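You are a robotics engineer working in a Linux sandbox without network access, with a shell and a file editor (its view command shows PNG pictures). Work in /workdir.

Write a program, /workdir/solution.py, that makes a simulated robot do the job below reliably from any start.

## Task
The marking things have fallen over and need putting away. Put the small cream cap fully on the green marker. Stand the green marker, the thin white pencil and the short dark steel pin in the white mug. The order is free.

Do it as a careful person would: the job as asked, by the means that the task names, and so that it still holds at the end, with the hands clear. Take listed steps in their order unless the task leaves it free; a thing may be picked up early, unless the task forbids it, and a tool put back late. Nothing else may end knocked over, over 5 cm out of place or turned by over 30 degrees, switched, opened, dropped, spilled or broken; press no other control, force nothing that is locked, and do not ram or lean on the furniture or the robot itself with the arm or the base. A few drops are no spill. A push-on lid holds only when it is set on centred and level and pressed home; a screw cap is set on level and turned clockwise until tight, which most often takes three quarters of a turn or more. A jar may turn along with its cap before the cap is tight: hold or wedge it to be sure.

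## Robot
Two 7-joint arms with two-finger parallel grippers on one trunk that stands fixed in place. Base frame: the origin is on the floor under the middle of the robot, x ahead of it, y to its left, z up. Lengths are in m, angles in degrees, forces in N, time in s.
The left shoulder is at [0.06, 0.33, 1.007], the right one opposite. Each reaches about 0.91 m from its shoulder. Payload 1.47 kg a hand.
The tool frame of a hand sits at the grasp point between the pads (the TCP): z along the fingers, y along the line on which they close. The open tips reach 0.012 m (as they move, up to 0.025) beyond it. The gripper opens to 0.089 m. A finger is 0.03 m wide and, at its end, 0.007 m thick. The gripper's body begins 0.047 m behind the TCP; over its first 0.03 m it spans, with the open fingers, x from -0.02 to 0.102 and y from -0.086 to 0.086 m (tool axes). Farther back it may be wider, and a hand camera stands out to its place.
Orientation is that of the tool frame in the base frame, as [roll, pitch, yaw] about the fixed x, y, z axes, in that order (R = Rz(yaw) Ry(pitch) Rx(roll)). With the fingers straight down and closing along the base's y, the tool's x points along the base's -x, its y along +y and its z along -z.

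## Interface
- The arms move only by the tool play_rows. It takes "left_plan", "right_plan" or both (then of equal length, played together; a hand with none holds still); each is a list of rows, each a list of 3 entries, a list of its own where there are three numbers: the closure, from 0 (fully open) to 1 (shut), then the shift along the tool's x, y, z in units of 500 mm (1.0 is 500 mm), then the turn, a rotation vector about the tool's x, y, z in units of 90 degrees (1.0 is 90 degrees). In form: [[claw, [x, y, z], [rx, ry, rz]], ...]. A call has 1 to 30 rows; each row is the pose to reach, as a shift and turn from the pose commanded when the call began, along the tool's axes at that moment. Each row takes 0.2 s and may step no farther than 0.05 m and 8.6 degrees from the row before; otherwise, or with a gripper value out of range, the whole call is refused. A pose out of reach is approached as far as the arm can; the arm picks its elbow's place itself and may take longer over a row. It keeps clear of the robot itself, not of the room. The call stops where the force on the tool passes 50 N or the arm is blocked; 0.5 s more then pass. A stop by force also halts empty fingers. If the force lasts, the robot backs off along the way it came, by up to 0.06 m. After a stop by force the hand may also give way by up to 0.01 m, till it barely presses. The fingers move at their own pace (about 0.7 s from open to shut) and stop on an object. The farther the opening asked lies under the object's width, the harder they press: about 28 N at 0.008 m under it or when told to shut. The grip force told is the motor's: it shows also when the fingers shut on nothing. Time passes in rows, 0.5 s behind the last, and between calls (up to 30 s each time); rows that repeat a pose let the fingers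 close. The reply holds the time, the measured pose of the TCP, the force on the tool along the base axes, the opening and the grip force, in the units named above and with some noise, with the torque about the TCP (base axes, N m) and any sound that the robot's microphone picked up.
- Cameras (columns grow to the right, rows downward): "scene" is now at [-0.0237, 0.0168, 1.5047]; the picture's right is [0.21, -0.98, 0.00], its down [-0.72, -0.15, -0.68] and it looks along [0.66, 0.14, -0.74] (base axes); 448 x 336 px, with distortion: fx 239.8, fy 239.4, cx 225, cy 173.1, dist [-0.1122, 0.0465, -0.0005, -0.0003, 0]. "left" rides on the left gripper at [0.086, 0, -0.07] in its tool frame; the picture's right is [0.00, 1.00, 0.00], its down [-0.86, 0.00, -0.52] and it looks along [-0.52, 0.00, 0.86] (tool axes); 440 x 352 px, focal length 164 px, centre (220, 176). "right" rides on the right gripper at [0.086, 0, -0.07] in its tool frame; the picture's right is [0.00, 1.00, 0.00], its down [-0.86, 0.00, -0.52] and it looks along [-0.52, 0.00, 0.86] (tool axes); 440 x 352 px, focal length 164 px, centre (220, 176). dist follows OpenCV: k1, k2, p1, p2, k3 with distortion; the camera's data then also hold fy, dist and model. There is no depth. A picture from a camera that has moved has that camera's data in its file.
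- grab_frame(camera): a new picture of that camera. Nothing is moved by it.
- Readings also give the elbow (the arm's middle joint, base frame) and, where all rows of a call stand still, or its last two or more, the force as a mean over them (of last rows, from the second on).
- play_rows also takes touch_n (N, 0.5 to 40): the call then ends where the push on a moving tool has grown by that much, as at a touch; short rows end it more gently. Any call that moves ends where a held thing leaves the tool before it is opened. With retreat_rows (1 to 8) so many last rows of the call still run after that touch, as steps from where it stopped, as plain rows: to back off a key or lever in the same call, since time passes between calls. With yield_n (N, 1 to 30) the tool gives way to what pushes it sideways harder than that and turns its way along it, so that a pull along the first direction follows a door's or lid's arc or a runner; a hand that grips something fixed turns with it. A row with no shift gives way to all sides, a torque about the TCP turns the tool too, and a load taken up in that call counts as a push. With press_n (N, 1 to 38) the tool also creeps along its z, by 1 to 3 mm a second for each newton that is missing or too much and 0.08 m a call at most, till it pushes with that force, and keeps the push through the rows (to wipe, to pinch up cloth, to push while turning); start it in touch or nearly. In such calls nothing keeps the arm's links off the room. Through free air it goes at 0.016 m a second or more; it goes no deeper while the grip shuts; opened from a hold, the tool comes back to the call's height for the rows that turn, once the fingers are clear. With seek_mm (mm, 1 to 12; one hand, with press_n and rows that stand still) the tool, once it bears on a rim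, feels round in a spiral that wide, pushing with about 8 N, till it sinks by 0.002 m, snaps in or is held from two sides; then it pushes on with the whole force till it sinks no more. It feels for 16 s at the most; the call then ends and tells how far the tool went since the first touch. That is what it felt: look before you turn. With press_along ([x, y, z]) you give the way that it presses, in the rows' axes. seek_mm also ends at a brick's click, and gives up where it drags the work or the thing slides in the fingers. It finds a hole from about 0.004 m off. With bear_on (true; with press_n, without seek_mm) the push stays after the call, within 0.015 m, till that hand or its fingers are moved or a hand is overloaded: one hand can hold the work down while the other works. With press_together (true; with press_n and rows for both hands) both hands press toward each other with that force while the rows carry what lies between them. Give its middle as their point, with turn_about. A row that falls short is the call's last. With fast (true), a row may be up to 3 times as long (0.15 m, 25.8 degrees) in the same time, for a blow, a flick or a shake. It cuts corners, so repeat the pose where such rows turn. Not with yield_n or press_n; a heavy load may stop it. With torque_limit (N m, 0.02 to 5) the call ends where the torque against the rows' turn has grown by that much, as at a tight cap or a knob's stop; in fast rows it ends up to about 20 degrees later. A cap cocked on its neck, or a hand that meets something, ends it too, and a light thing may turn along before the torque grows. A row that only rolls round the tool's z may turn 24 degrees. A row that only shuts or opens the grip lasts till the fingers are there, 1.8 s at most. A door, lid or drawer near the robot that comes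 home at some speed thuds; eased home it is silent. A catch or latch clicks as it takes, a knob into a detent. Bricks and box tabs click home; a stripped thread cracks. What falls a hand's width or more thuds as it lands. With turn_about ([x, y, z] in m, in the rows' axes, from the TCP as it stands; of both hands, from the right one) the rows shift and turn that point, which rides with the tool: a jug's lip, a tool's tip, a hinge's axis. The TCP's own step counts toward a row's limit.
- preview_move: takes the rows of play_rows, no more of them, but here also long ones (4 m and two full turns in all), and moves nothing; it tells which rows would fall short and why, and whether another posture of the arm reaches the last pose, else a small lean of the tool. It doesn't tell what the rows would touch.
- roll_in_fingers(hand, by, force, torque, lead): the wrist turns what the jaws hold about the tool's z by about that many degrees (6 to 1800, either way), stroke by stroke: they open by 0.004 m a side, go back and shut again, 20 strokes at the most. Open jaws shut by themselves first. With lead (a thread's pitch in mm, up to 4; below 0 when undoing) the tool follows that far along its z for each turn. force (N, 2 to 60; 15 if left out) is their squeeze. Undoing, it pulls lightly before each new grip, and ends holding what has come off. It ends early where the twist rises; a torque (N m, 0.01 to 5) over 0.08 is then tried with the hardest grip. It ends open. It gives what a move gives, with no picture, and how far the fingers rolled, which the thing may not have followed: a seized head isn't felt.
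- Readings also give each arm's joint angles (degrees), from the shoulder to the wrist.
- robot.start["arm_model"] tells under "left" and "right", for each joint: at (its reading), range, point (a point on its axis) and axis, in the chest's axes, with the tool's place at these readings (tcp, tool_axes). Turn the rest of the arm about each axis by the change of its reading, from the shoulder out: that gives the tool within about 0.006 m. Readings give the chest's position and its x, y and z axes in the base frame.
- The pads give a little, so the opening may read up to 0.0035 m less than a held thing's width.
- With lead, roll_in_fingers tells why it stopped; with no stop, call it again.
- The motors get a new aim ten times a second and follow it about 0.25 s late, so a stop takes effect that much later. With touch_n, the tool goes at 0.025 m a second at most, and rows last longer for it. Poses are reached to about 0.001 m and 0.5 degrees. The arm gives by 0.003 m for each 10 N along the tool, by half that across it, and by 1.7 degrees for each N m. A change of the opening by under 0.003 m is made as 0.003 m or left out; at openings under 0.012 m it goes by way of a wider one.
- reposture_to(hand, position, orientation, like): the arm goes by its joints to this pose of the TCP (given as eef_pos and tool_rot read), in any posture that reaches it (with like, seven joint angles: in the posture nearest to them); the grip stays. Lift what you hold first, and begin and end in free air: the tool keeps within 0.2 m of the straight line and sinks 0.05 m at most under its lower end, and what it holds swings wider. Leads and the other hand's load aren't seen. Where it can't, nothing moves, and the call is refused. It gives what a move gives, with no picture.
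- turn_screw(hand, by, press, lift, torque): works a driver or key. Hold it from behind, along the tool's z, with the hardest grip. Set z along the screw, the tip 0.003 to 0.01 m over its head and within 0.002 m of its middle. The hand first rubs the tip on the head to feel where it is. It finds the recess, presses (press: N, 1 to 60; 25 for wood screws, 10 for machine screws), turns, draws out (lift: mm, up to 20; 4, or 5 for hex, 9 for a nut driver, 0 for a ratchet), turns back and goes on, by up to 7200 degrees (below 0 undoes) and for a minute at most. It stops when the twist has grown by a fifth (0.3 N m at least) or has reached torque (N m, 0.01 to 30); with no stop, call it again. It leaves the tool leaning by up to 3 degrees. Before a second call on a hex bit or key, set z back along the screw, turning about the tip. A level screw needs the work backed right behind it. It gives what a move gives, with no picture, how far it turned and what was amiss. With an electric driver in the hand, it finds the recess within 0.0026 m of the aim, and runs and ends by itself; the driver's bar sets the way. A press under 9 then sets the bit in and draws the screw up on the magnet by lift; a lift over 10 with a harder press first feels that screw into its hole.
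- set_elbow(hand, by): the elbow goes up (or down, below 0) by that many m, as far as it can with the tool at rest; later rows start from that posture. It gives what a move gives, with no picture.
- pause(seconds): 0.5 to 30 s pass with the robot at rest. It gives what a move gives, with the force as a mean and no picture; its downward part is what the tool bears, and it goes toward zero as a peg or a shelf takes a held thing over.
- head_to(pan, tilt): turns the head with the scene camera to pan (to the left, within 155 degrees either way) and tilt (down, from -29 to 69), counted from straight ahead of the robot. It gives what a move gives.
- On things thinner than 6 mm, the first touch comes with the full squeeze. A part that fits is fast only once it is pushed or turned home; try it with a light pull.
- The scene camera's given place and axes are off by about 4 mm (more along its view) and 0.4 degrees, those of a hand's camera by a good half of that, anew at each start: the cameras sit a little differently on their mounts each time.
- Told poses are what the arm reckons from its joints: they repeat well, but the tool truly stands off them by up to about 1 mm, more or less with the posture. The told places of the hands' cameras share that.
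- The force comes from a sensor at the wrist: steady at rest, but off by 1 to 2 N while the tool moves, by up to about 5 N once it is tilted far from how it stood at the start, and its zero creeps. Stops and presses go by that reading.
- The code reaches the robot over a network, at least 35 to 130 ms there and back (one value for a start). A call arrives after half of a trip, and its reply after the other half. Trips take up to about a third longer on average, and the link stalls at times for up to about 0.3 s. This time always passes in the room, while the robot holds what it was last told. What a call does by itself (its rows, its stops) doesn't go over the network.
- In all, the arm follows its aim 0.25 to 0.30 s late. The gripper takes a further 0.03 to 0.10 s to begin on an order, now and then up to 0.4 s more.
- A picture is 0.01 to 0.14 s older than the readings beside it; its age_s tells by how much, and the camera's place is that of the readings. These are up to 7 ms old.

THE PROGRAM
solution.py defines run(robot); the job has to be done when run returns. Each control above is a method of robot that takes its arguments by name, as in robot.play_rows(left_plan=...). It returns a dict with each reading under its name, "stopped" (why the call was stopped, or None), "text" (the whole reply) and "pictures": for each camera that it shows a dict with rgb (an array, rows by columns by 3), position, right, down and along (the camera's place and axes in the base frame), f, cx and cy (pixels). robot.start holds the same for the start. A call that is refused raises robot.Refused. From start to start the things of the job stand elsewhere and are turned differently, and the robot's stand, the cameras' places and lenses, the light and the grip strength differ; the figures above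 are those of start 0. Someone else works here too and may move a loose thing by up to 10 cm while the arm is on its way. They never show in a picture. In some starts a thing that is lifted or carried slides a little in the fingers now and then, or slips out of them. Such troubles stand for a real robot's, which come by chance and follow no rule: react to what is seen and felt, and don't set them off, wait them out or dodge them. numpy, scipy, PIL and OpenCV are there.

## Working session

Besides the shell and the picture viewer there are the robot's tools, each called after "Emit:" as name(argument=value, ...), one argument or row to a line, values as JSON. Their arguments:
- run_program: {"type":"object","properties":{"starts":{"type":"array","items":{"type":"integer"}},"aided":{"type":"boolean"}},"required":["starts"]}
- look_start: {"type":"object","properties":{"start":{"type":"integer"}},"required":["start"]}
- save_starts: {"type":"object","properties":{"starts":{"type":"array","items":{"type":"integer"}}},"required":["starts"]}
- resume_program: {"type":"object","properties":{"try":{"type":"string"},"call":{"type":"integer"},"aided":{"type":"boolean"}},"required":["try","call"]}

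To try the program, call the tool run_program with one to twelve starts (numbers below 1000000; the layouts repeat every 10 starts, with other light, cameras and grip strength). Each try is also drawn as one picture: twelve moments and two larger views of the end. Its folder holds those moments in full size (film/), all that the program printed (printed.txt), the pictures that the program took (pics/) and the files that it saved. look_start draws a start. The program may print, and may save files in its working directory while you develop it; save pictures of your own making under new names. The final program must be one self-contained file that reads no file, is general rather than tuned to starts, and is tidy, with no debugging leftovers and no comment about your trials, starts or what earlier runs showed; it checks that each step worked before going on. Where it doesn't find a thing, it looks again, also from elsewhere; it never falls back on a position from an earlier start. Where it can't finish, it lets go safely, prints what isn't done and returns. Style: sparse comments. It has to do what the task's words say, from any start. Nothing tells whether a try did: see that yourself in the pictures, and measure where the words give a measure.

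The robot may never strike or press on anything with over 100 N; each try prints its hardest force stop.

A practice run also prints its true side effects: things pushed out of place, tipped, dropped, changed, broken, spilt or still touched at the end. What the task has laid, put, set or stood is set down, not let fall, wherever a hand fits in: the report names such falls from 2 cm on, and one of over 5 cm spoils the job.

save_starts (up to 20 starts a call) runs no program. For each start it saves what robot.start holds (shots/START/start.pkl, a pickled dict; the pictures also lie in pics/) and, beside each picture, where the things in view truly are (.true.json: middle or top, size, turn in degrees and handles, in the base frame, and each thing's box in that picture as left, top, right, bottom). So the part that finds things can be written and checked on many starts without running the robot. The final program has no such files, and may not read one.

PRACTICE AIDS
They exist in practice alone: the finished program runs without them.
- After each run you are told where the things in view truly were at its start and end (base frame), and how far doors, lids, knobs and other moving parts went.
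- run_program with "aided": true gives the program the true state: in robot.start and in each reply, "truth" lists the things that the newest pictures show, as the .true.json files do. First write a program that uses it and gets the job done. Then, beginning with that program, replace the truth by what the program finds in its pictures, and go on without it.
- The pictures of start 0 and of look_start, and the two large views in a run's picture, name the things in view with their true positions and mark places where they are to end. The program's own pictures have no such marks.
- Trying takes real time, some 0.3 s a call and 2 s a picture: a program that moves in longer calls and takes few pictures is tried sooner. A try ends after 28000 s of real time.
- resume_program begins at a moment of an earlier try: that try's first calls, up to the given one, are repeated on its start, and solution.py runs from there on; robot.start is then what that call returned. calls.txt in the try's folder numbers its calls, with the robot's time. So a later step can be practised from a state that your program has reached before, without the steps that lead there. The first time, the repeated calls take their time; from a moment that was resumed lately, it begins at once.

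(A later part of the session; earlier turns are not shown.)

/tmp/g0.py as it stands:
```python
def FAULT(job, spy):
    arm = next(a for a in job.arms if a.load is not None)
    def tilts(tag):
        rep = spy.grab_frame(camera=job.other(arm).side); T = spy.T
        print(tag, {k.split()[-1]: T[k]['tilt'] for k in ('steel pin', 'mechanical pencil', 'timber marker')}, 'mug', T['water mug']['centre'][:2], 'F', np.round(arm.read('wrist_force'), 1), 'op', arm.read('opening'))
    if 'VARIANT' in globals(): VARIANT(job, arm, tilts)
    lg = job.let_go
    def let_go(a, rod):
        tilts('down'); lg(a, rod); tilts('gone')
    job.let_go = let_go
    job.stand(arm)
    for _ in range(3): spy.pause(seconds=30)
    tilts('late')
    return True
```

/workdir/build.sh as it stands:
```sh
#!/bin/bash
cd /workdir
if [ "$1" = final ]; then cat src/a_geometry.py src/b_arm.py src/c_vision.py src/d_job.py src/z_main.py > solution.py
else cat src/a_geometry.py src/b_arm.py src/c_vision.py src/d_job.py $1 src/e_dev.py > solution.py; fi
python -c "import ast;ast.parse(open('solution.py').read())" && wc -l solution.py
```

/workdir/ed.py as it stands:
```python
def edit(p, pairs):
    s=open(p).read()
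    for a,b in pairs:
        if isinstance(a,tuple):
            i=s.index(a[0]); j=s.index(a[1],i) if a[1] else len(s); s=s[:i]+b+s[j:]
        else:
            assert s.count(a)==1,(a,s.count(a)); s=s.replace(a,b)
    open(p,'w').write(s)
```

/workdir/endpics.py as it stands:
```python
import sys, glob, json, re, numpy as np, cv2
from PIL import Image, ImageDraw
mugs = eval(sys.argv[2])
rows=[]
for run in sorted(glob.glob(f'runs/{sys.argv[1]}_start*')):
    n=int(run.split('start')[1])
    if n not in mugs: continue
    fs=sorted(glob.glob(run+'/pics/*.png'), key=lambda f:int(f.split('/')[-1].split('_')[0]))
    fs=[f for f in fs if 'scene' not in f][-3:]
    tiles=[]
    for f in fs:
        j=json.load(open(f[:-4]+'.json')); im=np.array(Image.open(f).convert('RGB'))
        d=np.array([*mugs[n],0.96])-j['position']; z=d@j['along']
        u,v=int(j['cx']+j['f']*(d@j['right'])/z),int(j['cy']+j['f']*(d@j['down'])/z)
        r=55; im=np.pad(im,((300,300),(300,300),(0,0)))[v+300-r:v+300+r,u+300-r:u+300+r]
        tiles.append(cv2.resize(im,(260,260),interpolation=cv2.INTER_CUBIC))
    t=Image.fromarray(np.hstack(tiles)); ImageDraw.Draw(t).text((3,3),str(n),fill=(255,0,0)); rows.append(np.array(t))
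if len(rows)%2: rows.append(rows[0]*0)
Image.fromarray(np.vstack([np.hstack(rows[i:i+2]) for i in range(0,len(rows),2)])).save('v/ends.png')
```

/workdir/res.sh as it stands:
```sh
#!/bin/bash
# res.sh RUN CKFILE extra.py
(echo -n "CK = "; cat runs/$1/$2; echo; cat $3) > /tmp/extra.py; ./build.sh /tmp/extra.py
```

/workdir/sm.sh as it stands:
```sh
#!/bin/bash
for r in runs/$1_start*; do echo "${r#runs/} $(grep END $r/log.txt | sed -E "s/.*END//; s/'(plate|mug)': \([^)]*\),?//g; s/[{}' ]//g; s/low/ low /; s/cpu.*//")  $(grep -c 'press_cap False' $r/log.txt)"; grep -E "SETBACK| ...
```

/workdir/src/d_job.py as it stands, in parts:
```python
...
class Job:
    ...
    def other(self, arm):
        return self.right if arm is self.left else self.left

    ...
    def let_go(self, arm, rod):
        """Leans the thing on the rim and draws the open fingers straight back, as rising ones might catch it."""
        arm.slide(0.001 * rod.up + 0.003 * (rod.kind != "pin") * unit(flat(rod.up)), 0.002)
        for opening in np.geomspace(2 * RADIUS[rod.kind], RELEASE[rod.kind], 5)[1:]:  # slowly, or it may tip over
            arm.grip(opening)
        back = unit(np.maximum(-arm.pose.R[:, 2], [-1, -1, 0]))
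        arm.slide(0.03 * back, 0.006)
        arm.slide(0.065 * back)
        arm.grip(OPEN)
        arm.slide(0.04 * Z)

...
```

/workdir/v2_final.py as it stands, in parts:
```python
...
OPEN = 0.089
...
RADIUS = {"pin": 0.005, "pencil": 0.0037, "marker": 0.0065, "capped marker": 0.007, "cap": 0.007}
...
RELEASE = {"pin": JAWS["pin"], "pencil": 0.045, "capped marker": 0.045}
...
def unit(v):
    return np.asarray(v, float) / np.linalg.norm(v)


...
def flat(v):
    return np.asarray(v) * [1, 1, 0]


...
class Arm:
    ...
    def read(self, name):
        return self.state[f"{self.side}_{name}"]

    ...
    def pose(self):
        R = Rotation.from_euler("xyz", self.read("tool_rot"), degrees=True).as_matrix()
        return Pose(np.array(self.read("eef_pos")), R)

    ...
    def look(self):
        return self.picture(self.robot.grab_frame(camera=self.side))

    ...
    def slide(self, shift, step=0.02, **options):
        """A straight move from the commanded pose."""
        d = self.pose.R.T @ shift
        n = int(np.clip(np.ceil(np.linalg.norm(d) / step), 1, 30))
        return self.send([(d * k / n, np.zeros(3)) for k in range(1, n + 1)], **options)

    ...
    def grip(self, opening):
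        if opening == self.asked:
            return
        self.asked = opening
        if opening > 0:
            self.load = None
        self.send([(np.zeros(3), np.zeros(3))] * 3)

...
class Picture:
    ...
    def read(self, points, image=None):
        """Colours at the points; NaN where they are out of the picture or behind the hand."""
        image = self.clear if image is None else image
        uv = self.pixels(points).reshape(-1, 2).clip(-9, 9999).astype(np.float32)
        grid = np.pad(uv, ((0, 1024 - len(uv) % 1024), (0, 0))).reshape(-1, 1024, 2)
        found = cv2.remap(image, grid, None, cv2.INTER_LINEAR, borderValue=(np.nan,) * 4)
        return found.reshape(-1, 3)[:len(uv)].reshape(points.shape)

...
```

```bash
cd /workdir && ./sm.sh 064
```

```text
064_start280 marker:(7,0.874),pencil:(7,0.873),pin:(163,0.874),cap:(7,0.981) low 1.1199  0
064_start281 marker:(7,0.874),pencil:(8,0.874),pin:(18,0.874),cap:(7,0.981) low 1.0419  0
064_start282 marker:(7,0.874),pencil:(7,0.873),pin:(18,0.874),cap:(7,0.981), low 1.0781  0
064_start283 marker:(7,0.874),pencil:(8,0.873),pin:(165,0.874),cap:(7,0.981) low 1.0879  0
064_start284 marker:(7,0.874),pencil:(7,0.874),pin:(18,0.874),cap:(7,0.981), low 1.2308  0
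064_start285 marker:(7,0.874),pencil:(7,0.873),pin:(162,0.874),cap:(7,0.981) low 1.2419  0
     [76] SETBACK grasp the pin has moved
064_start286 marker:(7,0.874),pencil:(7,0.873),pin:(161,0.874),cap:(7,0.981) low 1.1371  0
064_start287 marker:(7,0.874),pencil:(44,0.871),pin:(162,0.873),cap:(7,0.981), low 1.198  0
     [88] SETBACK grasp the pin slipped out of the right hand
     [120] SETBACK stand the pin slipped out of the right hand
     [148] heard thud stop stopped in row 7 (left hand): the held thing left the tool; the commanded pose is now the measured
     [148] SETBACK stand the pin slipped out of the left hand
064_start288 marker:(7,0.874),pencil:(7,0.873),pin:(18,0.874),cap:(7,0.981) low 1.035  0
064_start289 marker:(7,0.874),pencil:(7,0.874),pin:(162,0.874),cap:(7,0.981) low 1.1511  0
064_start297 marker:(6,0.874),pencil:(7,0.873),pin:(18,0.874),cap:(6,0.981), low 1.0631  0
064_start299 marker:(9,0.873),pencil:(7,0.874),pin:(162,0.874),cap:(9,0.98) low 1.143  0
     [81] SETBACK grasp the pin has moved
```

```bash
cd /workdir && awk '/done cap_marker/{f=1} f' runs/064_start287/log.txt | grep -E "MOVED|find_in_mug|lower|newcomer|done stand|in hand|choose_grasp|SETBACK|heard" | awk '!s[$0]++' | cut -c1-175
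```

```text
[76] done choose_grasp pin right pin interim False cost 0.45 yaw 0
[79] done choose_grasp pin right pin interim False cost 0.45 yaw 1
[84] done lower -0.3
[88] heard None stop stopped in row 4 (right hand): the held thing left the tool; the commanded pose is now the measured one
[88] in hand steel pin right [-43.6   1.5  51.4] model [-43.9   0.   20.9] tilt 90 exp 90 op 0.0
[88] SETBACK grasp the pin slipped out of the right hand
[106] done choose_grasp pin right pin interim False cost 0.44 yaw 1
[108] done choose_grasp pin right pin interim False cost 0.44 yaw 1
[115] done lower -1.0
[119] in hand steel pin right [-43.3   0.7  21.2] model [-43.3   0.   20.8] tilt 90 exp 90 op 0.0099
[120] heard None stop stopped in row 8 (right hand): the held thing left the tool; the commanded pose is now the measured one
[120] in hand steel pin right [-80.3  12.4  89.7] model [-43.3   0.   20.8] tilt 90 exp 66 op 0.0
[120] SETBACK stand the pin slipped out of the right hand
[136] done choose_grasp pin left pin interim False cost 0.44 yaw -167
[138] done choose_grasp pin left pin interim False cost 0.44 yaw -168
[143] done lower -1.7
[147] in hand steel pin left [-43.3  -1.1  20.6] model [-43.    0.   21.1] tilt 90 exp 90 op 0.0099
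[148] heard thud stop stopped in row 7 (left hand): the held thing left the tool; the commanded pose is now the measured one
[148] in hand steel pin left [-23.3   8.4  80.1] model [-43.    0.   21.1] tilt 90 exp 88 op 0.0
[148] SETBACK stand the pin slipped out of the left hand
[164] done choose_grasp pin left pin interim False cost 0.43 yaw -154
[166] done choose_grasp pin left pin interim False cost 0.43 yaw -154
[171] done lower -1.0
[175] in hand steel pin left [-43.2  -0.4  20.2] model [-42.7   0.   20.6] tilt 90 exp 90 op 0.0104
[181] fit_newcomer stand pin 0.88 dfoot [0.1 0.  2.2] dang 2.1
[183] done lower 2.1
[185] MOVED steel pin [0.738, -0.013, 0.921] -> [0.74, -0.016, 0.921] yaw 48.0 47.0 tilt 165 163 let_go stand
[194] find_in_mug stand pin n=2 0.52 lean 17 true 163
[194] done stand 
[194] done choose_grasp pencil left pencil interim True cost 1.31 yaw 0
[197] done choose_grasp pencil left pencil interim False cost 0.80 yaw -0
[204] done lower -0.9
[208] in hand mechanical pencil left [-36.7   0.6  21.5] model [-37.3   0.   22.3] tilt 90 exp 90 op 0.0093
[214] fit_newcomer stand pencil 0.91 dfoot [ 0.1 -0.  -3.1] dang 2.8
[216] done lower -0.8
[218] MOVED mechanical pencil [0.764, 0.007, 0.947] -> [0.742, 0.006, 0.928] yaw -144.0 -148.0 tilt 7 44 let_go stand
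[227] find_in_mug stand pencil n=2 0.42 lean 41 true 44
[227] done stand 
[227] done choose_grasp capped marker left capped marker interim False cost 0.50 yaw 0
[230] done choose_grasp capped marker left capped marker interim False cost 0.41 yaw 0
[236] done lower -1.2
[240] in hand timber marker left [-41.7   0.8  18.3] model None tilt 89 exp 90 op 0.0145
[246] fit_newcomer stand capped marker 0.93 dfoot [ 0.  -0.   2.1] dang 1.0
[249] done lower -0.6
[260] find_in_mug stand capped marker n=2 0.39 lean 7 true 7
[260] done stand 
[269] find_in_mug look_in_mug pencil n=3 0.53 lean 42 true 44
[269] find_in_mug look_in_mug capped marker n=3 0.29 lean 8 true 7
```

```bash
cd /workdir && cat > /tmp/g2.py <<'E'
def VARIANT(job, arm, tilts):
    spy = job.robot
    def tell(tag):
        job.other(arm).look(); T = spy.T; P = arm.pose
        print(tag, 'op', arm.read('opening'), *[f"{n.split()[-1]} {np.round(P.R.T @ (T[n]['centre'] - P.p) * 1000)} {T[n]['tilt']} {T[n]['foot_top_z'][0]}" for n in ('mechanical pencil',)], T['water mug']['centre'][:2], np.round(arm.read('wrist_force'), 1))
    def let_go(a, rod):
        out = unit(flat(rod.up)); tell('0')
        arm.slide(0.001 * rod.up + 0.003 * out, 0.002); tell('pushed')
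        arm.slide(-0.001 * out); tell('eased')
        for w in np.geomspace(2 * RADIUS[rod.kind], RELEASE[rod.kind], 5)[1:]:
            arm.grip(w); tell('open')
        back = unit(np.maximum(-arm.pose.R[:, 2], [-1, -1, 0]))
        arm.slide(0.03 * back, 0.006); arm.slide(0.065 * back)
        arm.grip(OPEN); arm.slide(0.04 * Z)
    job.let_go = let_go
E
cat /tmp/g0.py /tmp/g2.py > /tmp/g.py; ./res.sh 064_start287 ck208_stand.txt /tmp/g.py
```

```text
1607 solution.py
```

Emit:
resume_program(
  try="064_start287",
  call=208,
  aided=true,
)

```text
start 287: the program ran to its end; ended at 511 s after 35 calls; force stops 0; side effects: none; picture: runs/065_start287/film.png
truly, at the start (base frame, m): timber marker middle [0.571, 0.159, 0.876], turned -90.0 degrees; water mug middle [0.741, 0.015, 0.91], turned 37.0 degrees; mechanical pencil middle [0.543, 0.039, 0.874], turned -90.0 degrees; steel pin middle [0.547, -0.06, 0.875], turned -90.0 degrees; marker cap middle [0.58, -0.131, 0.897], turned -90.0 degrees
truly, at the end (base frame, m): timber marker middle [0.573, 0.104, 0.877], turned -90.0 degrees; water mug middle [0.741, 0.015, 0.91], turned 37.0 degrees; mechanical pencil middle [0.762, 0.006, 0.947], turned -144.0 degrees; steel pin middle [0.74, -0.016, 0.921], turned 47.0 degrees; marker cap middle [0.639, 0.104, 0.878], turned -90.0 degrees; pale end board middle [0.733, 0.385, 0.879], turned -128.0 degrees; throat plate middle [1.02, 0.356, 0.863], turned -90.0 degrees
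down {'pin': 163, 'pencil': 7, 'marker': 89} mug [0.741, 0.015] F [ 1.6 -0.4  0.5] op 0.0093
0 op 0.0093 pencil [-36.   1.  23.] 7 0.873 [0.741, 0.015] [ 1.6 -0.4  0.5]
pushed op 0.0093 pencil [-37.  -1.  23.] 7 0.874 [0.742, 0.015] [ 1.  -0.2 -0.3]
eased op 0.0093 pencil [-36.   0.  22.] 7 0.874 [0.741, 0.015] [ 1.2 -0.3 -0.2]
open op 0.0113 pencil [-37.   1.  22.] 7 0.873 [0.741, 0.015] [ 1.8 -0.4 -0.3]
open op 0.0183 pencil [-37.   1.  22.] 7 0.873 [0.741, 0.015] [ 1.8 -0.4 -0.2]
open op 0.0284 pencil [-37.   1.  22.] 7 0.873 [0.741, 0.015] [ 1.6 -0.2 -0.3]
open op 0.0452 pencil [-37.   1.  22.] 7 0.873 [0.741, 0.015] [ 1.8 -0.4  0. ]
gone {'pin': 163, 'pencil': 7, 'marker': 89} mug [0.741, 0.015] F [ 1.7 -0.4 -0.2] op 0.0884
late {'pin': 163, 'pencil': 7, 'marker': 89} mug [0.741, 0.015] F [ 1.7 -0.4 -0.2] op 0.0884
```

```bash
cd /workdir && ./res.sh 052_start251 ck247_stand.txt /tmp/g.py
```

```text
1607 solution.py
```

Emit:
resume_program(
  try="052_start251",
  call=247,
  aided=true,
)

```text
start 251: the program ran to its end; ended at 543 s after 33 calls; force stops 0; side effects: none; picture: runs/066_start251/film.png
truly, at the start (base frame, m): timber marker middle [0.571, 0.209, 0.876], turned -90.0 degrees; water mug middle [0.734, -0.041, 0.91], turned -142.0 degrees; mechanical pencil middle [0.543, 0.089, 0.874], turned -90.0 degrees; steel pin middle [0.548, -0.01, 0.875], turned -90.0 degrees; marker cap middle [0.58, -0.081, 0.897], turned -90.0 degrees
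truly, at the end (base frame, m): timber marker middle [0.548, 0.154, 0.877], turned -90.0 degrees; water mug middle [0.734, -0.042, 0.91], turned -141.0 degrees; mechanical pencil middle [0.735, -0.065, 0.946], turned -153.0 degrees; steel pin middle [0.757, -0.054, 0.921], turned -34.0 degrees; marker cap middle [0.614, 0.154, 0.878], turned -90.0 degrees; pale end board middle [0.733, 0.435, 0.879], turned -128.0 degrees
down {'pin': 162, 'pencil': 7, 'marker': 89} mug [0.734, -0.041] F [ 0.3 -0.6  1. ] op 0.0096
0 op 0.0096 pencil [-48.   0.  22.] 7 0.873 [0.734, -0.041] [ 0.3 -0.6  1. ]
pushed op 0.0096 pencil [-47.  -0.  22.] 7 0.874 [0.734, -0.042] [ 0.5  0.3 -0.1]
eased op 0.0096 pencil [-48.  -0.  23.] 7 0.874 [0.734, -0.042] [ 0.5 -0.1 -0.1]
open op 0.0113 pencil [-49.  -0.  23.] 7 0.873 [0.734, -0.042] [ 0.6 -0.2 -0.1]
open op 0.0183 pencil [-49.  -0.  23.] 7 0.873 [0.734, -0.042] [ 0.1 -0.1 -0.1]
open op 0.0284 pencil [-49.  -0.  23.] 7 0.873 [0.734, -0.042] [ 0.2 -0.1  0.1]
open op 0.0452 pencil [-49.  -0.  23.] 7 0.873 [0.734, -0.042] [ 0.2  0.1 -0.2]
gone {'pin': 162, 'pencil': 7, 'marker': 89} mug [0.734, -0.042] F [ 0.3 -0.3  0.1] op 0.0887
late {'pin': 162, 'pencil': 7, 'marker': 89} mug [0.734, -0.042] F [ 0.3 -0.3  0.1] op 0.0887
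```

```bash
cd /workdir && python - <<'E'
from ed import edit
edit('src/d_job.py', [
('''        arm.slide(0.001 * rod.up + 0.003 * (rod.kind != "pin") * unit(flat(rod.up)), 0.002)
        for opening in np.geomspace(2 * RADIUS[rod.kind], RELEASE[rod.kind], 5)[1:]:  # slowly, or it may tip over
''', '''        outward = (rod.kind != "pin") * unit(flat(rod.up))
        arm.slide(0.001 * rod.up + 0.003 * outward, 0.002)
        arm.slide(-0.001 * outward)  # pressed on the rim, or let go all at once, it may spring away
        for opening in np.geomspace(2 * RADIUS[rod.kind], RELEASE[rod.kind], 5)[1:]:
'''),
])
E
./build.sh final; awk 'length>120{print FNR": "length}' solution.py; cp solution.py v3_final.py
```

```text
1465 solution.py
```

Emit:
run_program(
  starts=[5000,5001,5002,5003,5004,5005,5006,5007,5008,5009],
)

```text
start 5000: the program ran to its end; ended at 320 s after 211 calls; force stops 0; side effects: none; picture: runs/067_start5000/film.png
truly, at the start (base frame, m): timber marker middle [0.521, 0.159, 0.876], turned -90.0 degrees; water mug middle [0.679, -0.086, 0.91], turned -147.0 degrees; mechanical pencil middle [0.493, 0.039, 0.874], turned -90.0 degrees; steel pin middle [0.498, -0.06, 0.875], turned -90.0 degrees; marker cap middle [0.53, -0.131, 0.897], turned -90.0 degrees
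truly, at the end (base frame, m): timber marker middle [0.67, -0.078, 0.934], turned -117.0 degrees; water mug middle [0.68, -0.084, 0.91], turned -147.0 degrees; mechanical pencil middle [0.711, -0.049, 0.946], turned -33.0 degrees; steel pin middle [0.704, -0.097, 0.921], turned 40.0 degrees; pale end board middle [0.683, 0.385, 0.879], turned -128.0 degrees; marker cap middle [0.641, -0.051, 0.986], turned -127.0 degrees

start 5001: the program ran to its end; ended at 352 s after 208 calls; force stops 0; side effects: none; picture: runs/067_start5001/film.png
truly, at the start (base frame, m): timber marker middle [0.571, 0.209, 0.876], turned -90.0 degrees; water mug middle [0.734, -0.041, 0.91], turned -142.0 degrees; mechanical pencil middle [0.543, 0.089, 0.874], turned -90.0 degrees; steel pin middle [0.548, -0.01, 0.875], turned -90.0 degrees; marker cap middle [0.58, -0.081, 0.897], turned -90.0 degrees
truly, at the end (base frame, m): timber marker middle [0.776, -0.04, 0.945], turned -134.0 degrees; water mug middle [0.734, -0.041, 0.91], turned -142.0 degrees; mechanical pencil middle [0.738, -0.065, 0.946], turned -148.0 degrees; steel pin middle [0.757, -0.053, 0.921], turned 116.0 degrees; pale end board middle [0.733, 0.435, 0.879], turned -128.0 degrees
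the pin slipped out of the right hand; looking again

start 5002: the program ran to its end; ended at 312 s after 188 calls; force stops 0; side effects: none; picture: runs/067_start5002/film.png
truly, at the start (base frame, m): timber marker middle [0.521, 0.109, 0.876], turned -90.0 degrees; water mug middle [0.691, 0.088, 0.91], turned 169.0 degrees; mechanical pencil middle [0.493, -0.011, 0.874], turned -90.0 degrees; steel pin middle [0.497, -0.11, 0.875], turned -90.0 degrees; marker cap middle [0.53, -0.181, 0.897], turned -90.0 degrees
truly, at the end (base frame, m): timber marker middle [0.7, 0.054, 0.945], turned -134.0 degrees; water mug middle [0.692, 0.086, 0.91], turned 169.0 degrees; mechanical pencil middle [0.739, 0.075, 0.946], turned -139.0 degrees; steel pin middle [0.72, 0.063, 0.921], turned -163.0 degrees; pale end board middle [0.683, 0.335, 0.879], turned -128.0 degrees; marker cap middle [0.696, 0.046, 1.01], turned -148.0 degrees

start 5003: the program ran to its end; ended at 389 s after 220 calls; force stops 0; side effects: none; picture: runs/067_start5003/film.png
truly, at the start (base frame, m): timber marker middle [0.571, 0.209, 0.876], turned -90.0 degrees; water mug middle [0.723, 0.044, 0.91], turned 83.0 degrees; mechanical pencil middle [0.543, 0.089, 0.874], turned -90.0 degrees; steel pin middle [0.547, -0.01, 0.875], turned -90.0 degrees; marker cap middle [0.58, -0.081, 0.897], turned -90.0 degrees
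truly, at the end (base frame, m): timber marker middle [0.751, 0.016, 0.945], turned -140.0 degrees; water mug middle [0.723, 0.041, 0.91], turned 83.0 degrees; mechanical pencil middle [0.731, -0.006, 0.946], turned -168.0 degrees; steel pin middle [0.735, 0.047, 0.921], turned 163.0 degrees; pale end board middle [0.733, 0.435, 0.879], turned -128.0 degrees
the pin slipped out of the left hand; looking again

start 5004: the program ran to its end; ended at 501 s after 276 calls; force stops 0; side effects: none; picture: runs/067_start5004/film.png
truly, at the start (base frame, m): timber marker middle [0.521, 0.159, 0.876], turned -90.0 degrees; water mug middle [0.687, -0.006, 0.91], turned -157.0 degrees; mechanical pencil middle [0.493, 0.039, 0.874], turned -90.0 degrees; steel pin middle [0.498, -0.06, 0.875], turned -90.0 degrees; marker cap middle [0.53, -0.131, 0.897], turned -90.0 degrees
truly, at the end (base frame, m): timber marker middle [0.673, -0.016, 0.945], turned -77.0 degrees; water mug middle [0.687, -0.01, 0.91], turned -156.0 degrees; mechanical pencil middle [0.709, -0.037, 0.946], turned -148.0 degrees; steel pin middle [0.713, 0.017, 0.921], turned -45.0 degrees; pale end board middle [0.683, 0.385, 0.879], turned -128.0 degrees; marker cap middle [0.664, -0.019, 1.01], turned -64.0 degrees
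the marker slipped out of the left hand; looking again
the cap slipped out of the right hand; looking again

start 5005: the program ran to its end; ended at 339 s after 205 calls; force stops 0; side effects: none; picture: runs/067_start5005/film.png
truly, at the start (base frame, m): timber marker middle [0.471, 0.209, 0.876], turned -90.0 degrees; water mug middle [0.587, -0.067, 0.91], turned -50.0 degrees; mechanical pencil middle [0.443, 0.089, 0.874], turned -90.0 degrees; steel pin middle [0.447, -0.01, 0.875], turned -90.0 degrees; marker cap middle [0.48, -0.081, 0.897], turned -90.0 degrees; pale end board middle [0.633, 0.435, 0.879], turned -128.0 degrees
truly, at the end (base frame, m): timber marker middle [0.605, -0.071, 0.945], turned 114.0 degrees; water mug middle [0.587, -0.068, 0.91], turned -50.0 degrees; mechanical pencil middle [0.586, -0.089, 0.946], turned -155.0 degrees; steel pin middle [0.589, -0.036, 0.921], turned 162.0 degrees; pale end board middle [0.633, 0.435, 0.879], turned -128.0 degrees; marker cap middle [0.611, -0.075, 1.01], turned -141.0 degrees
the marker has moved; looking again

start 5006: the program ran to its end; ended at 315 s after 204 calls; force stops 0; side effects: none; picture: runs/067_start5006/film.png
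truly, at the start (base frame, m): timber marker middle [0.521, 0.159, 0.876], turned -90.0 degrees; water mug middle [0.659, -0.048, 0.91], turned 91.0 degrees; mechanical pencil middle [0.493, 0.039, 0.874], turned -90.0 degrees; steel pin middle [0.497, -0.06, 0.875], turned -90.0 degrees; marker cap middle [0.53, -0.131, 0.897], turned -90.0 degrees
truly, at the end (base frame, m): timber marker middle [0.629, -0.068, 0.945], turned -148.0 degrees; water mug middle [0.659, -0.046, 0.91], turned 92.0 degrees; mechanical pencil middle [0.669, -0.029, 0.946], turned -35.0 degrees; steel pin middle [0.671, -0.082, 0.921], turned 43.0 degrees; pale end board middle [0.683, 0.385, 0.879], turned -128.0 degrees; marker cap middle [0.619, -0.07, 1.009], turned -160.0 degrees

start 5007: the program ran to its end; ended at 318 s after 198 calls; force stops 0; side effects: none; picture: runs/067_start5007/film.png
truly, at the start (base frame, m): timber marker middle [0.571, 0.159, 0.876], turned -90.0 degrees; water mug middle [0.741, 0.015, 0.91], turned 37.0 degrees; mechanical pencil middle [0.543, 0.039, 0.874], turned -90.0 degrees; steel pin middle [0.547, -0.06, 0.875], turned -90.0 degrees; marker cap middle [0.58, -0.131, 0.897], turned -90.0 degrees
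truly, at the end (base frame, m): timber marker middle [0.714, -0.022, 0.945], turned -140.0 degrees; water mug middle [0.741, 0.014, 0.91], turned 38.0 degrees; mechanical pencil middle [0.746, -0.025, 0.946], turned -154.0 degrees; steel pin middle [0.739, 0.026, 0.921], turned -39.0 degrees; pale end board middle [0.733, 0.385, 0.879], turned -128.0 degrees; marker cap middle [0.708, -0.029, 1.01], turned -153.0 degrees

start 5008: the program ran to its end; ended at 373 s after 217 calls; force stops 0; side effects: none; picture: runs/067_start5008/film.png
truly, at the start (base frame, m): timber marker middle [0.521, 0.159, 0.876], turned -90.0 degrees; water mug middle [0.684, -0.114, 0.91], turned 117.0 degrees; mechanical pencil middle [0.493, 0.039, 0.874], turned -90.0 degrees; steel pin middle [0.498, -0.06, 0.875], turned -90.0 degrees; marker cap middle [0.53, -0.131, 0.897], turned -90.0 degrees
truly, at the end (base frame, m): timber marker middle [0.721, -0.127, 0.945], turned -32.0 degrees; water mug middle [0.684, -0.112, 0.91], turned 116.0 degrees; mechanical pencil middle [0.682, -0.094, 0.946], turned -31.0 degrees; steel pin middle [0.707, -0.11, 0.92], turned -57.0 degrees; pale end board middle [0.683, 0.385, 0.879], turned -128.0 degrees; marker cap middle [0.73, -0.127, 1.01], turned -42.0 degrees
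the pencil has moved; looking again

start 5009: the program ran to its end; ended at 432 s after 257 calls; force stops 0; side effects: none; picture: runs/067_start5009/film.png
truly, at the start (base frame, m): timber marker middle [0.521, 0.109, 0.876], turned -90.0 degrees; water mug middle [0.641, -0.198, 0.91], turned -14.0 degrees; mechanical pencil middle [0.493, -0.011, 0.874], turned -90.0 degrees; steel pin middle [0.498, -0.11, 0.875], turned -90.0 degrees; marker cap middle [0.53, -0.181, 0.897], turned -90.0 degrees
truly, at the end (base frame, m): timber marker middle [0.626, -0.16, 0.945], turned -180.0 degrees; water mug middle [0.641, -0.195, 0.91], turned -14.0 degrees; mechanical pencil middle [0.637, -0.183, 0.927], turned -49.0 degrees; steel pin middle [0.633, -0.214, 0.921], turned 30.0 degrees; marker cap middle [0.625, -0.153, 1.01], turned -99.0 degrees; pale end board middle [0.683, 0.335, 0.879], turned -128.0 degrees
the pin slipped out of the left hand; looking again
the capped marker slipped out of the right hand; looking again
```

```bash
cd /workdir && python endpics.py 067 "{5000:(.68,-.084),5001:(.734,-.041),5002:(.692,.086),5003:(.723,.041),5004:(.687,-.01),5005:(.587,-.068),5006:(.659,-.046),5007:(.741,.014),5008:(.684,-.112),5009:(.641,-.195)}"
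```

```text
(no output)
```

View /workdir/v/ends.png

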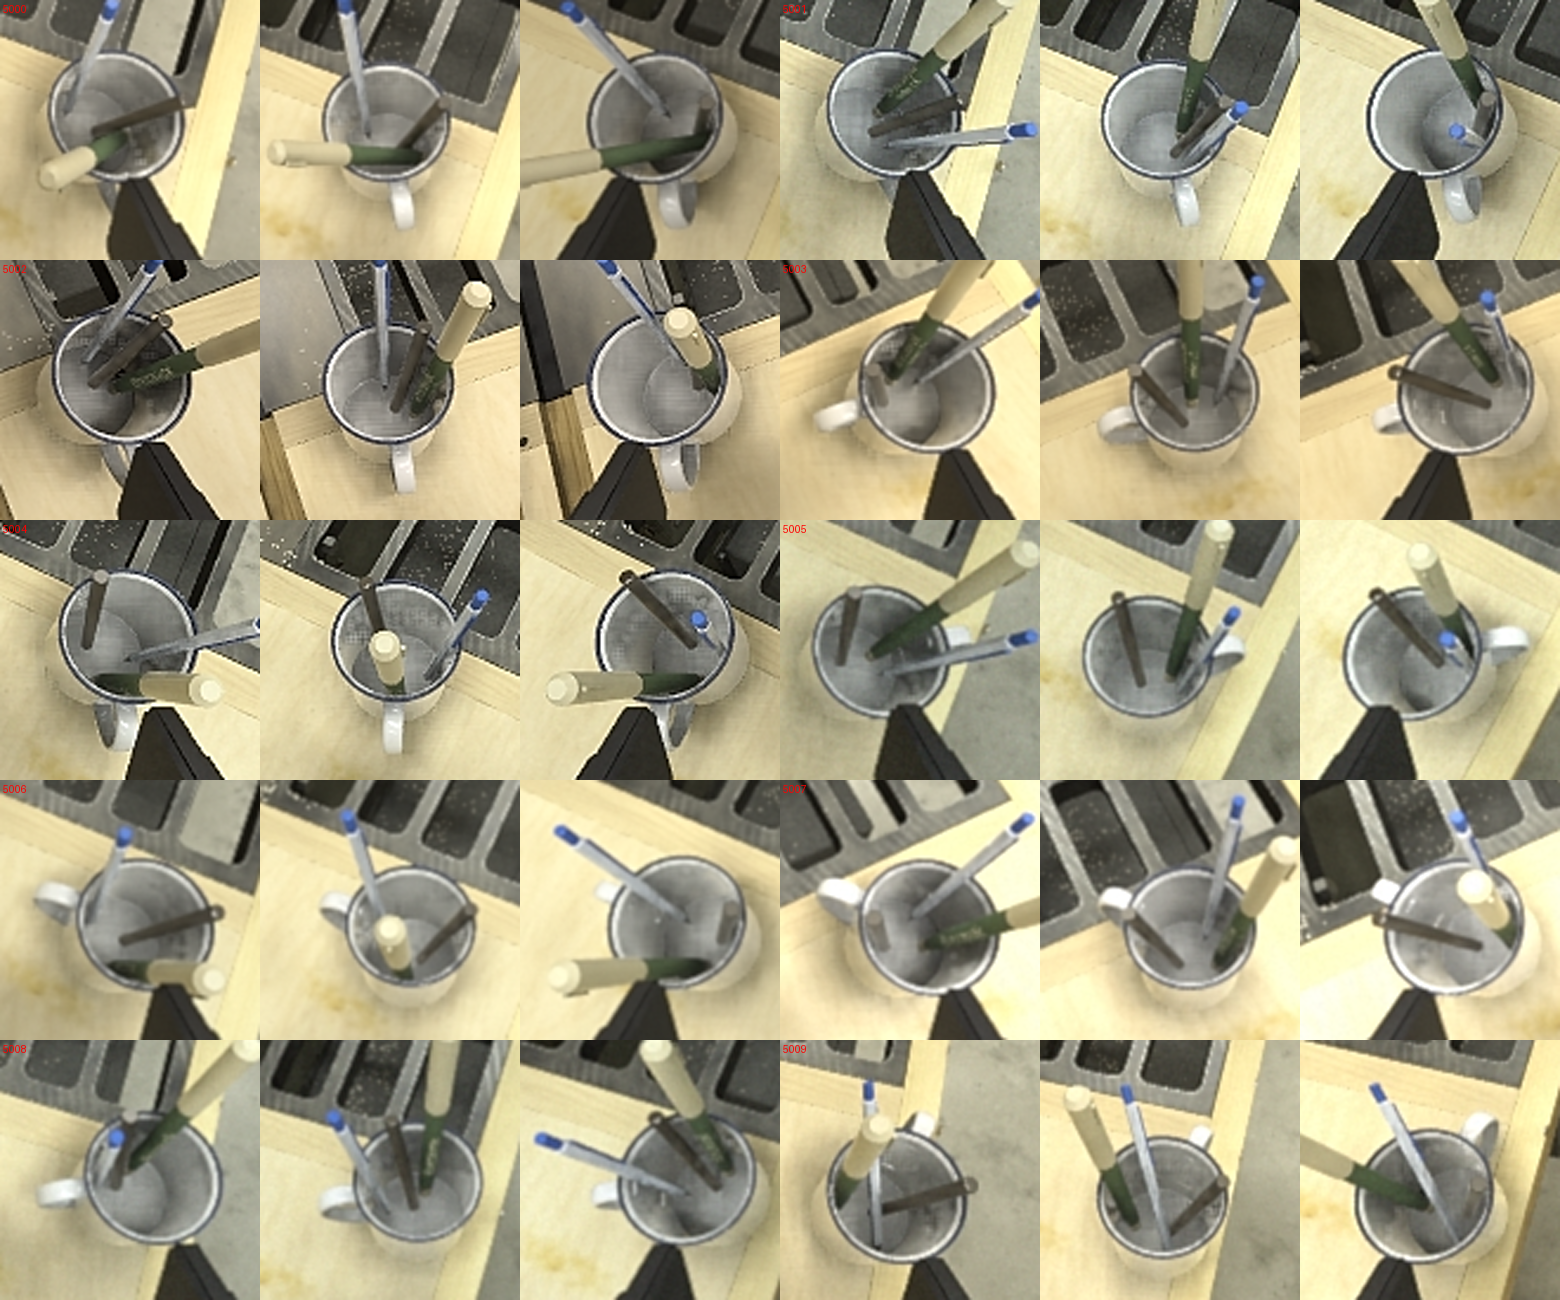

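Emit:
run_program(
  starts=[6110,6111,6112,6113,6114,6115,6116,6117,6118,6119],
)

```text
start 6110: the program ran to its end; ended at 328 s after 197 calls; force stops 0; side effects: none; picture: runs/068_start6110/film.png
truly, at the start (base frame, m): timber marker middle [0.521, 0.159, 0.876], turned -90.0 degrees; water mug middle [0.679, -0.086, 0.91], turned -148.0 degrees; mechanical pencil middle [0.493, 0.039, 0.874], turned -90.0 degrees; steel pin middle [0.497, -0.06, 0.875], turned -90.0 degrees; marker cap middle [0.53, -0.131, 0.897], turned -90.0 degrees
truly, at the end (base frame, m): timber marker middle [0.673, -0.049, 0.945], turned -8.0 degrees; water mug middle [0.68, -0.081, 0.91], turned -147.0 degrees; mechanical pencil middle [0.704, -0.041, 0.946], turned -35.0 degrees; steel pin middle [0.705, -0.093, 0.921], turned 43.0 degrees; pale end board middle [0.683, 0.385, 0.879], turned -128.0 degrees; marker cap middle [0.668, -0.044, 1.01], turned -23.0 degrees

start 6111: the program ran to its end; ended at 354 s after 230 calls; force stops 0; side effects: none; picture: runs/068_start6111/film.png
truly, at the start (base frame, m): timber marker middle [0.571, 0.209, 0.876], turned -90.0 degrees; water mug middle [0.734, -0.041, 0.91], turned -142.0 degrees; mechanical pencil middle [0.543, 0.089, 0.874], turned -90.0 degrees; steel pin middle [0.548, -0.01, 0.875], turned -90.0 degrees; marker cap middle [0.58, -0.081, 0.897], turned -90.0 degrees
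truly, at the end (base frame, m): timber marker middle [0.733, -0.061, 0.945], turned 131.0 degrees; water mug middle [0.736, -0.044, 0.91], turned -141.0 degrees; mechanical pencil middle [0.764, -0.064, 0.946], turned -147.0 degrees; steel pin middle [0.757, -0.012, 0.921], turned -43.0 degrees; pale end board middle [0.733, 0.435, 0.879], turned -128.0 degrees; marker cap middle [0.728, -0.068, 1.01], turned 115.0 degrees
the capped marker slipped out of the left hand; looking again

start 6112: the program ran to its end; ended at 361 s after 216 calls; force stops 0; side effects: none; picture: runs/068_start6112/film.png
truly, at the start (base frame, m): timber marker middle [0.521, 0.109, 0.876], turned -90.0 degrees; water mug middle [0.691, 0.088, 0.91], turned 169.0 degrees; mechanical pencil middle [0.493, -0.011, 0.874], turned -90.0 degrees; steel pin middle [0.498, -0.11, 0.875], turned -90.0 degrees; marker cap middle [0.53, -0.181, 0.897], turned -90.0 degrees
truly, at the end (base frame, m): timber marker middle [0.699, 0.053, 0.945], turned 153.0 degrees; water mug middle [0.691, 0.085, 0.91], turned 169.0 degrees; mechanical pencil middle [0.737, 0.073, 0.946], turned -138.0 degrees; steel pin middle [0.716, 0.061, 0.921], turned -162.0 degrees; pale end board middle [0.683, 0.335, 0.879], turned -128.0 degrees; marker cap middle [0.696, 0.044, 1.01], turned -147.0 degrees
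the marker has moved; looking again

start 6113: the program ran to its end; ended at 365 s after 218 calls; force stops 0; side effects: none; picture: runs/068_start6113/film.png
truly, at the start (base frame, m): timber marker middle [0.571, 0.209, 0.876], turned -90.0 degrees; water mug middle [0.723, 0.044, 0.91], turned 83.0 degrees; mechanical pencil middle [0.543, 0.089, 0.874], turned -90.0 degrees; steel pin middle [0.547, -0.01, 0.875], turned -90.0 degrees; marker cap middle [0.58, -0.081, 0.897], turned -90.0 degrees
truly, at the end (base frame, m): timber marker middle [0.751, 0.019, 0.945], turned -130.0 degrees; water mug middle [0.723, 0.042, 0.91], turned 83.0 degrees; mechanical pencil middle [0.716, -0.007, 0.946], turned -147.0 degrees; steel pin middle [0.733, 0.007, 0.921], turned 80.0 degrees; pale end board middle [0.733, 0.435, 0.879], turned -128.0 degrees
the pin has moved; looking again

start 6114: the program ran to its end; ended at 304 s after 196 calls; force stops 0; side effects: none; picture: runs/068_start6114/film.png
truly, at the start (base frame, m): timber marker middle [0.521, 0.159, 0.876], turned -90.0 degrees; water mug middle [0.687, -0.006, 0.91], turned -157.0 degrees; mechanical pencil middle [0.493, 0.039, 0.874], turned -90.0 degrees; steel pin middle [0.497, -0.06, 0.875], turned -90.0 degrees; marker cap middle [0.53, -0.131, 0.897], turned -90.0 degrees
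truly, at the end (base frame, m): timber marker middle [0.684, -0.028, 0.945], turned -143.0 degrees; water mug middle [0.687, -0.008, 0.91], turned -155.0 degrees; mechanical pencil middle [0.717, -0.031, 0.946], turned -146.0 degrees; steel pin middle [0.712, 0.02, 0.921], turned -44.0 degrees; pale end board middle [0.683, 0.385, 0.879], turned -128.0 degrees; marker cap middle [0.68, -0.034, 1.01], turned -154.0 degrees

start 6115: the program ran to its end; ended at 447 s after 265 calls; force stops 0; side effects: none; picture: runs/068_start6115/film.png
truly, at the start (base frame, m): timber marker middle [0.471, 0.209, 0.876], turned -90.0 degrees; water mug middle [0.587, -0.067, 0.91], turned -50.0 degrees; mechanical pencil middle [0.443, 0.089, 0.874], turned -90.0 degrees; steel pin middle [0.447, -0.01, 0.875], turned -90.0 degrees; marker cap middle [0.48, -0.081, 0.897], turned -90.0 degrees
truly, at the end (base frame, m): timber marker middle [0.606, -0.066, 0.944], turned 0.0 degrees; water mug middle [0.587, -0.067, 0.91], turned -50.0 degrees; mechanical pencil middle [0.584, -0.089, 0.947], turned -155.0 degrees; steel pin middle [0.589, -0.036, 0.921], turned 163.0 degrees; pale end board middle [0.633, 0.435, 0.879], turned -128.0 degrees; marker cap middle [0.615, -0.071, 1.009], turned -126.0 degrees
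the marker slipped out of the left hand; looking again
the cap slipped out of the right hand; looking again

start 6116: the program ran to its end; ended at 321 s after 204 calls; force stops 0; side effects: none; picture: runs/068_start6116/film.png
truly, at the start (base frame, m): timber marker middle [0.521, 0.159, 0.876], turned -90.0 degrees; water mug middle [0.659, -0.048, 0.91], turned 91.0 degrees; mechanical pencil middle [0.493, 0.039, 0.874], turned -90.0 degrees; steel pin middle [0.498, -0.06, 0.875], turned -90.0 degrees; marker cap middle [0.53, -0.131, 0.897], turned -90.0 degrees
truly, at the end (base frame, m): timber marker middle [0.628, -0.069, 0.945], turned -143.0 degrees; water mug middle [0.658, -0.047, 0.91], turned 91.0 degrees; mechanical pencil middle [0.666, -0.03, 0.946], turned -32.0 degrees; steel pin middle [0.67, -0.083, 0.921], turned 41.0 degrees; pale end board middle [0.683, 0.385, 0.879], turned -128.0 degrees; marker cap middle [0.618, -0.068, 1.009], turned -143.0 degrees

start 6117: the program ran to its end; ended at 323 s after 205 calls; force stops 0; side effects: none; picture: runs/068_start6117/film.png
truly, at the start (base frame, m): timber marker middle [0.571, 0.159, 0.876], turned -90.0 degrees; water mug middle [0.741, 0.015, 0.91], turned 37.0 degrees; mechanical pencil middle [0.543, 0.039, 0.874], turned -90.0 degrees; steel pin middle [0.547, -0.06, 0.875], turned -90.0 degrees; marker cap middle [0.58, -0.131, 0.897], turned -90.0 degrees
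truly, at the end (base frame, m): timber marker middle [0.703, -0.013, 0.945], turned -147.0 degrees; water mug middle [0.741, 0.013, 0.91], turned 37.0 degrees; mechanical pencil middle [0.738, -0.029, 0.946], turned -159.0 degrees; steel pin middle [0.741, 0.025, 0.921], turned -41.0 degrees; pale end board middle [0.733, 0.385, 0.879], turned -128.0 degrees; marker cap middle [0.694, -0.016, 1.009], turned -161.0 degrees

start 6118: the program ran to its end; ended at 311 s after 191 calls; force stops 0; side effects: none; picture: runs/068_start6118/film.png
truly, at the start (base frame, m): timber marker middle [0.521, 0.159, 0.876], turned -90.0 degrees; water mug middle [0.684, -0.114, 0.91], turned 117.0 degrees; mechanical pencil middle [0.493, 0.039, 0.874], turned -90.0 degrees; steel pin middle [0.498, -0.06, 0.875], turned -90.0 degrees; marker cap middle [0.53, -0.131, 0.897], turned -90.0 degrees
truly, at the end (base frame, m): timber marker middle [0.722, -0.124, 0.945], turned -30.0 degrees; water mug middle [0.684, -0.112, 0.91], turned 117.0 degrees; mechanical pencil middle [0.692, -0.092, 0.946], turned -32.0 degrees; steel pin middle [0.707, -0.109, 0.921], turned -54.0 degrees; pale end board middle [0.683, 0.385, 0.879], turned -128.0 degrees; marker cap middle [0.73, -0.125, 1.01], turned -42.0 degrees

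start 6119: the program ran to its end; ended at 377 s after 222 calls; force stops 0; side effects: none; picture: runs/068_start6119/film.png
truly, at the start (base frame, m): timber marker middle [0.521, 0.109, 0.876], turned -90.0 degrees; water mug middle [0.641, -0.198, 0.91], turned -14.0 degrees; mechanical pencil middle [0.493, -0.011, 0.874], turned -90.0 degrees; steel pin middle [0.497, -0.11, 0.875], turned -90.0 degrees; marker cap middle [0.53, -0.181, 0.897], turned -90.0 degrees
truly, at the end (base frame, m): timber marker middle [0.656, -0.192, 0.945], turned -35.0 degrees; water mug middle [0.64, -0.196, 0.91], turned -15.0 degrees; mechanical pencil middle [0.627, -0.159, 0.946], turned -37.0 degrees; steel pin middle [0.643, -0.175, 0.921], turned -75.0 degrees; marker cap middle [0.664, -0.192, 1.01], turned 43.0 degrees; pale end board middle [0.683, 0.335, 0.879], turned -128.0 degrees
the pin has moved; looking again
```

```bash
cd /workdir && python endpics.py 068 "{6110:(.68,-.081),6111:(.736,-.044),6112:(.691,.085),6113:(.723,.042),6114:(.687,-.008),6115:(.587,-.067),6116:(.658,-.047),6117:(.741,.013),6118:(.684,-.112),6119:(.64,-.196)}"; python capm.py "{'067_start5001':((.776,-.04,.945),0),'067_start5003':((.751,.016,.945),0),'068_start6113':((.751,.019,.945),0),'068_start6118':((.722,-.124,.945),0)}"; python - <<'E'
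import numpy as np
P={5000:((.67,-.078,.934),(.641,-.051,.986)),5002:((.7,.054,.945),(.696,.046,1.01)),5004:((.673,-.016,.945),(.664,-.019,1.01)),5005:((.605,-.071,.945),(.611,-.075,1.01)),5006:((.629,-.068,.945),(.619,-.07,1.009)),5007:((.714,-.022,.945),(.708,-.029,1.01)),5008:((.721,-.127,.945),(.73,-.127,1.01)),5009:((.626,-.16,.945),(.625,-.153,1.01)),
6110:((.673,-.049,.945),(.668,-.044,1.01)),6111:((.733,-.061,.945),(.728,-.068,1.01)),6112:((.699,.053,.945),(.696,.044,1.01)),6114:((.684,-.028,.945),(.68,-.034,1.01)),6115:((.606,-.066,.944),(.615,-.071,1.009)),6116:((.628,-.069,.945),(.618,-.068,1.009)),6117:((.703,-.013,.945),(.694,-.016,1.009)),6118:((.722,-.124,.945),(.73,-.125,1.01)),6119:((.656,-.192,.945),(.664,-.192,1.01))}
print({k:round(1000*float(np.linalg.norm(np.subtract(*v))),1) for k,v in P.items()})
E
cmp solution.py v3_final.py && cmp solution.py runs/068_start6110/solution.py && echo same; grep -c "" solution.py; grep -n -i -E "truth|open\(|pickle|trial|debug|start [0-9]" solution.py; cat runs/06[78]_start*/printed.txt | sort | uniq -c; for r in runs/06[78]_start*; do grep -q slipped $r/printed.txt && echo -n "${r#*start} "; done; echo; for r in runs/06[78]_start*; do grep -q moved $r/printed.txt && echo -n "${r#*start} "; done
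```

```text
{5000: 65.4, 5002: 65.6, 5004: 65.7, 5005: 65.4, 5006: 64.8, 5007: 65.7, 5008: 65.6, 5009: 65.4, 6110: 65.4, 6111: 65.6, 6112: 65.7, 6114: 65.4, 6115: 65.8, 6116: 64.8, 6117: 64.7, 6118: 65.5, 6119: 65.5}
same
1465
      2 the cap slipped out of the right hand; looking again
      1 the capped marker slipped out of the left hand; looking again
      1 the capped marker slipped out of the right hand; looking again
      2 the marker has moved; looking again
      2 the marker slipped out of the left hand; looking again
      1 the pencil has moved; looking again
      2 the pin has moved; looking again
      2 the pin slipped out of the left hand; looking again
      1 the pin slipped out of the right hand; looking again
5001 5003 5004 5009 6111 6115 
5005 5008 6112 6113 6119 
```

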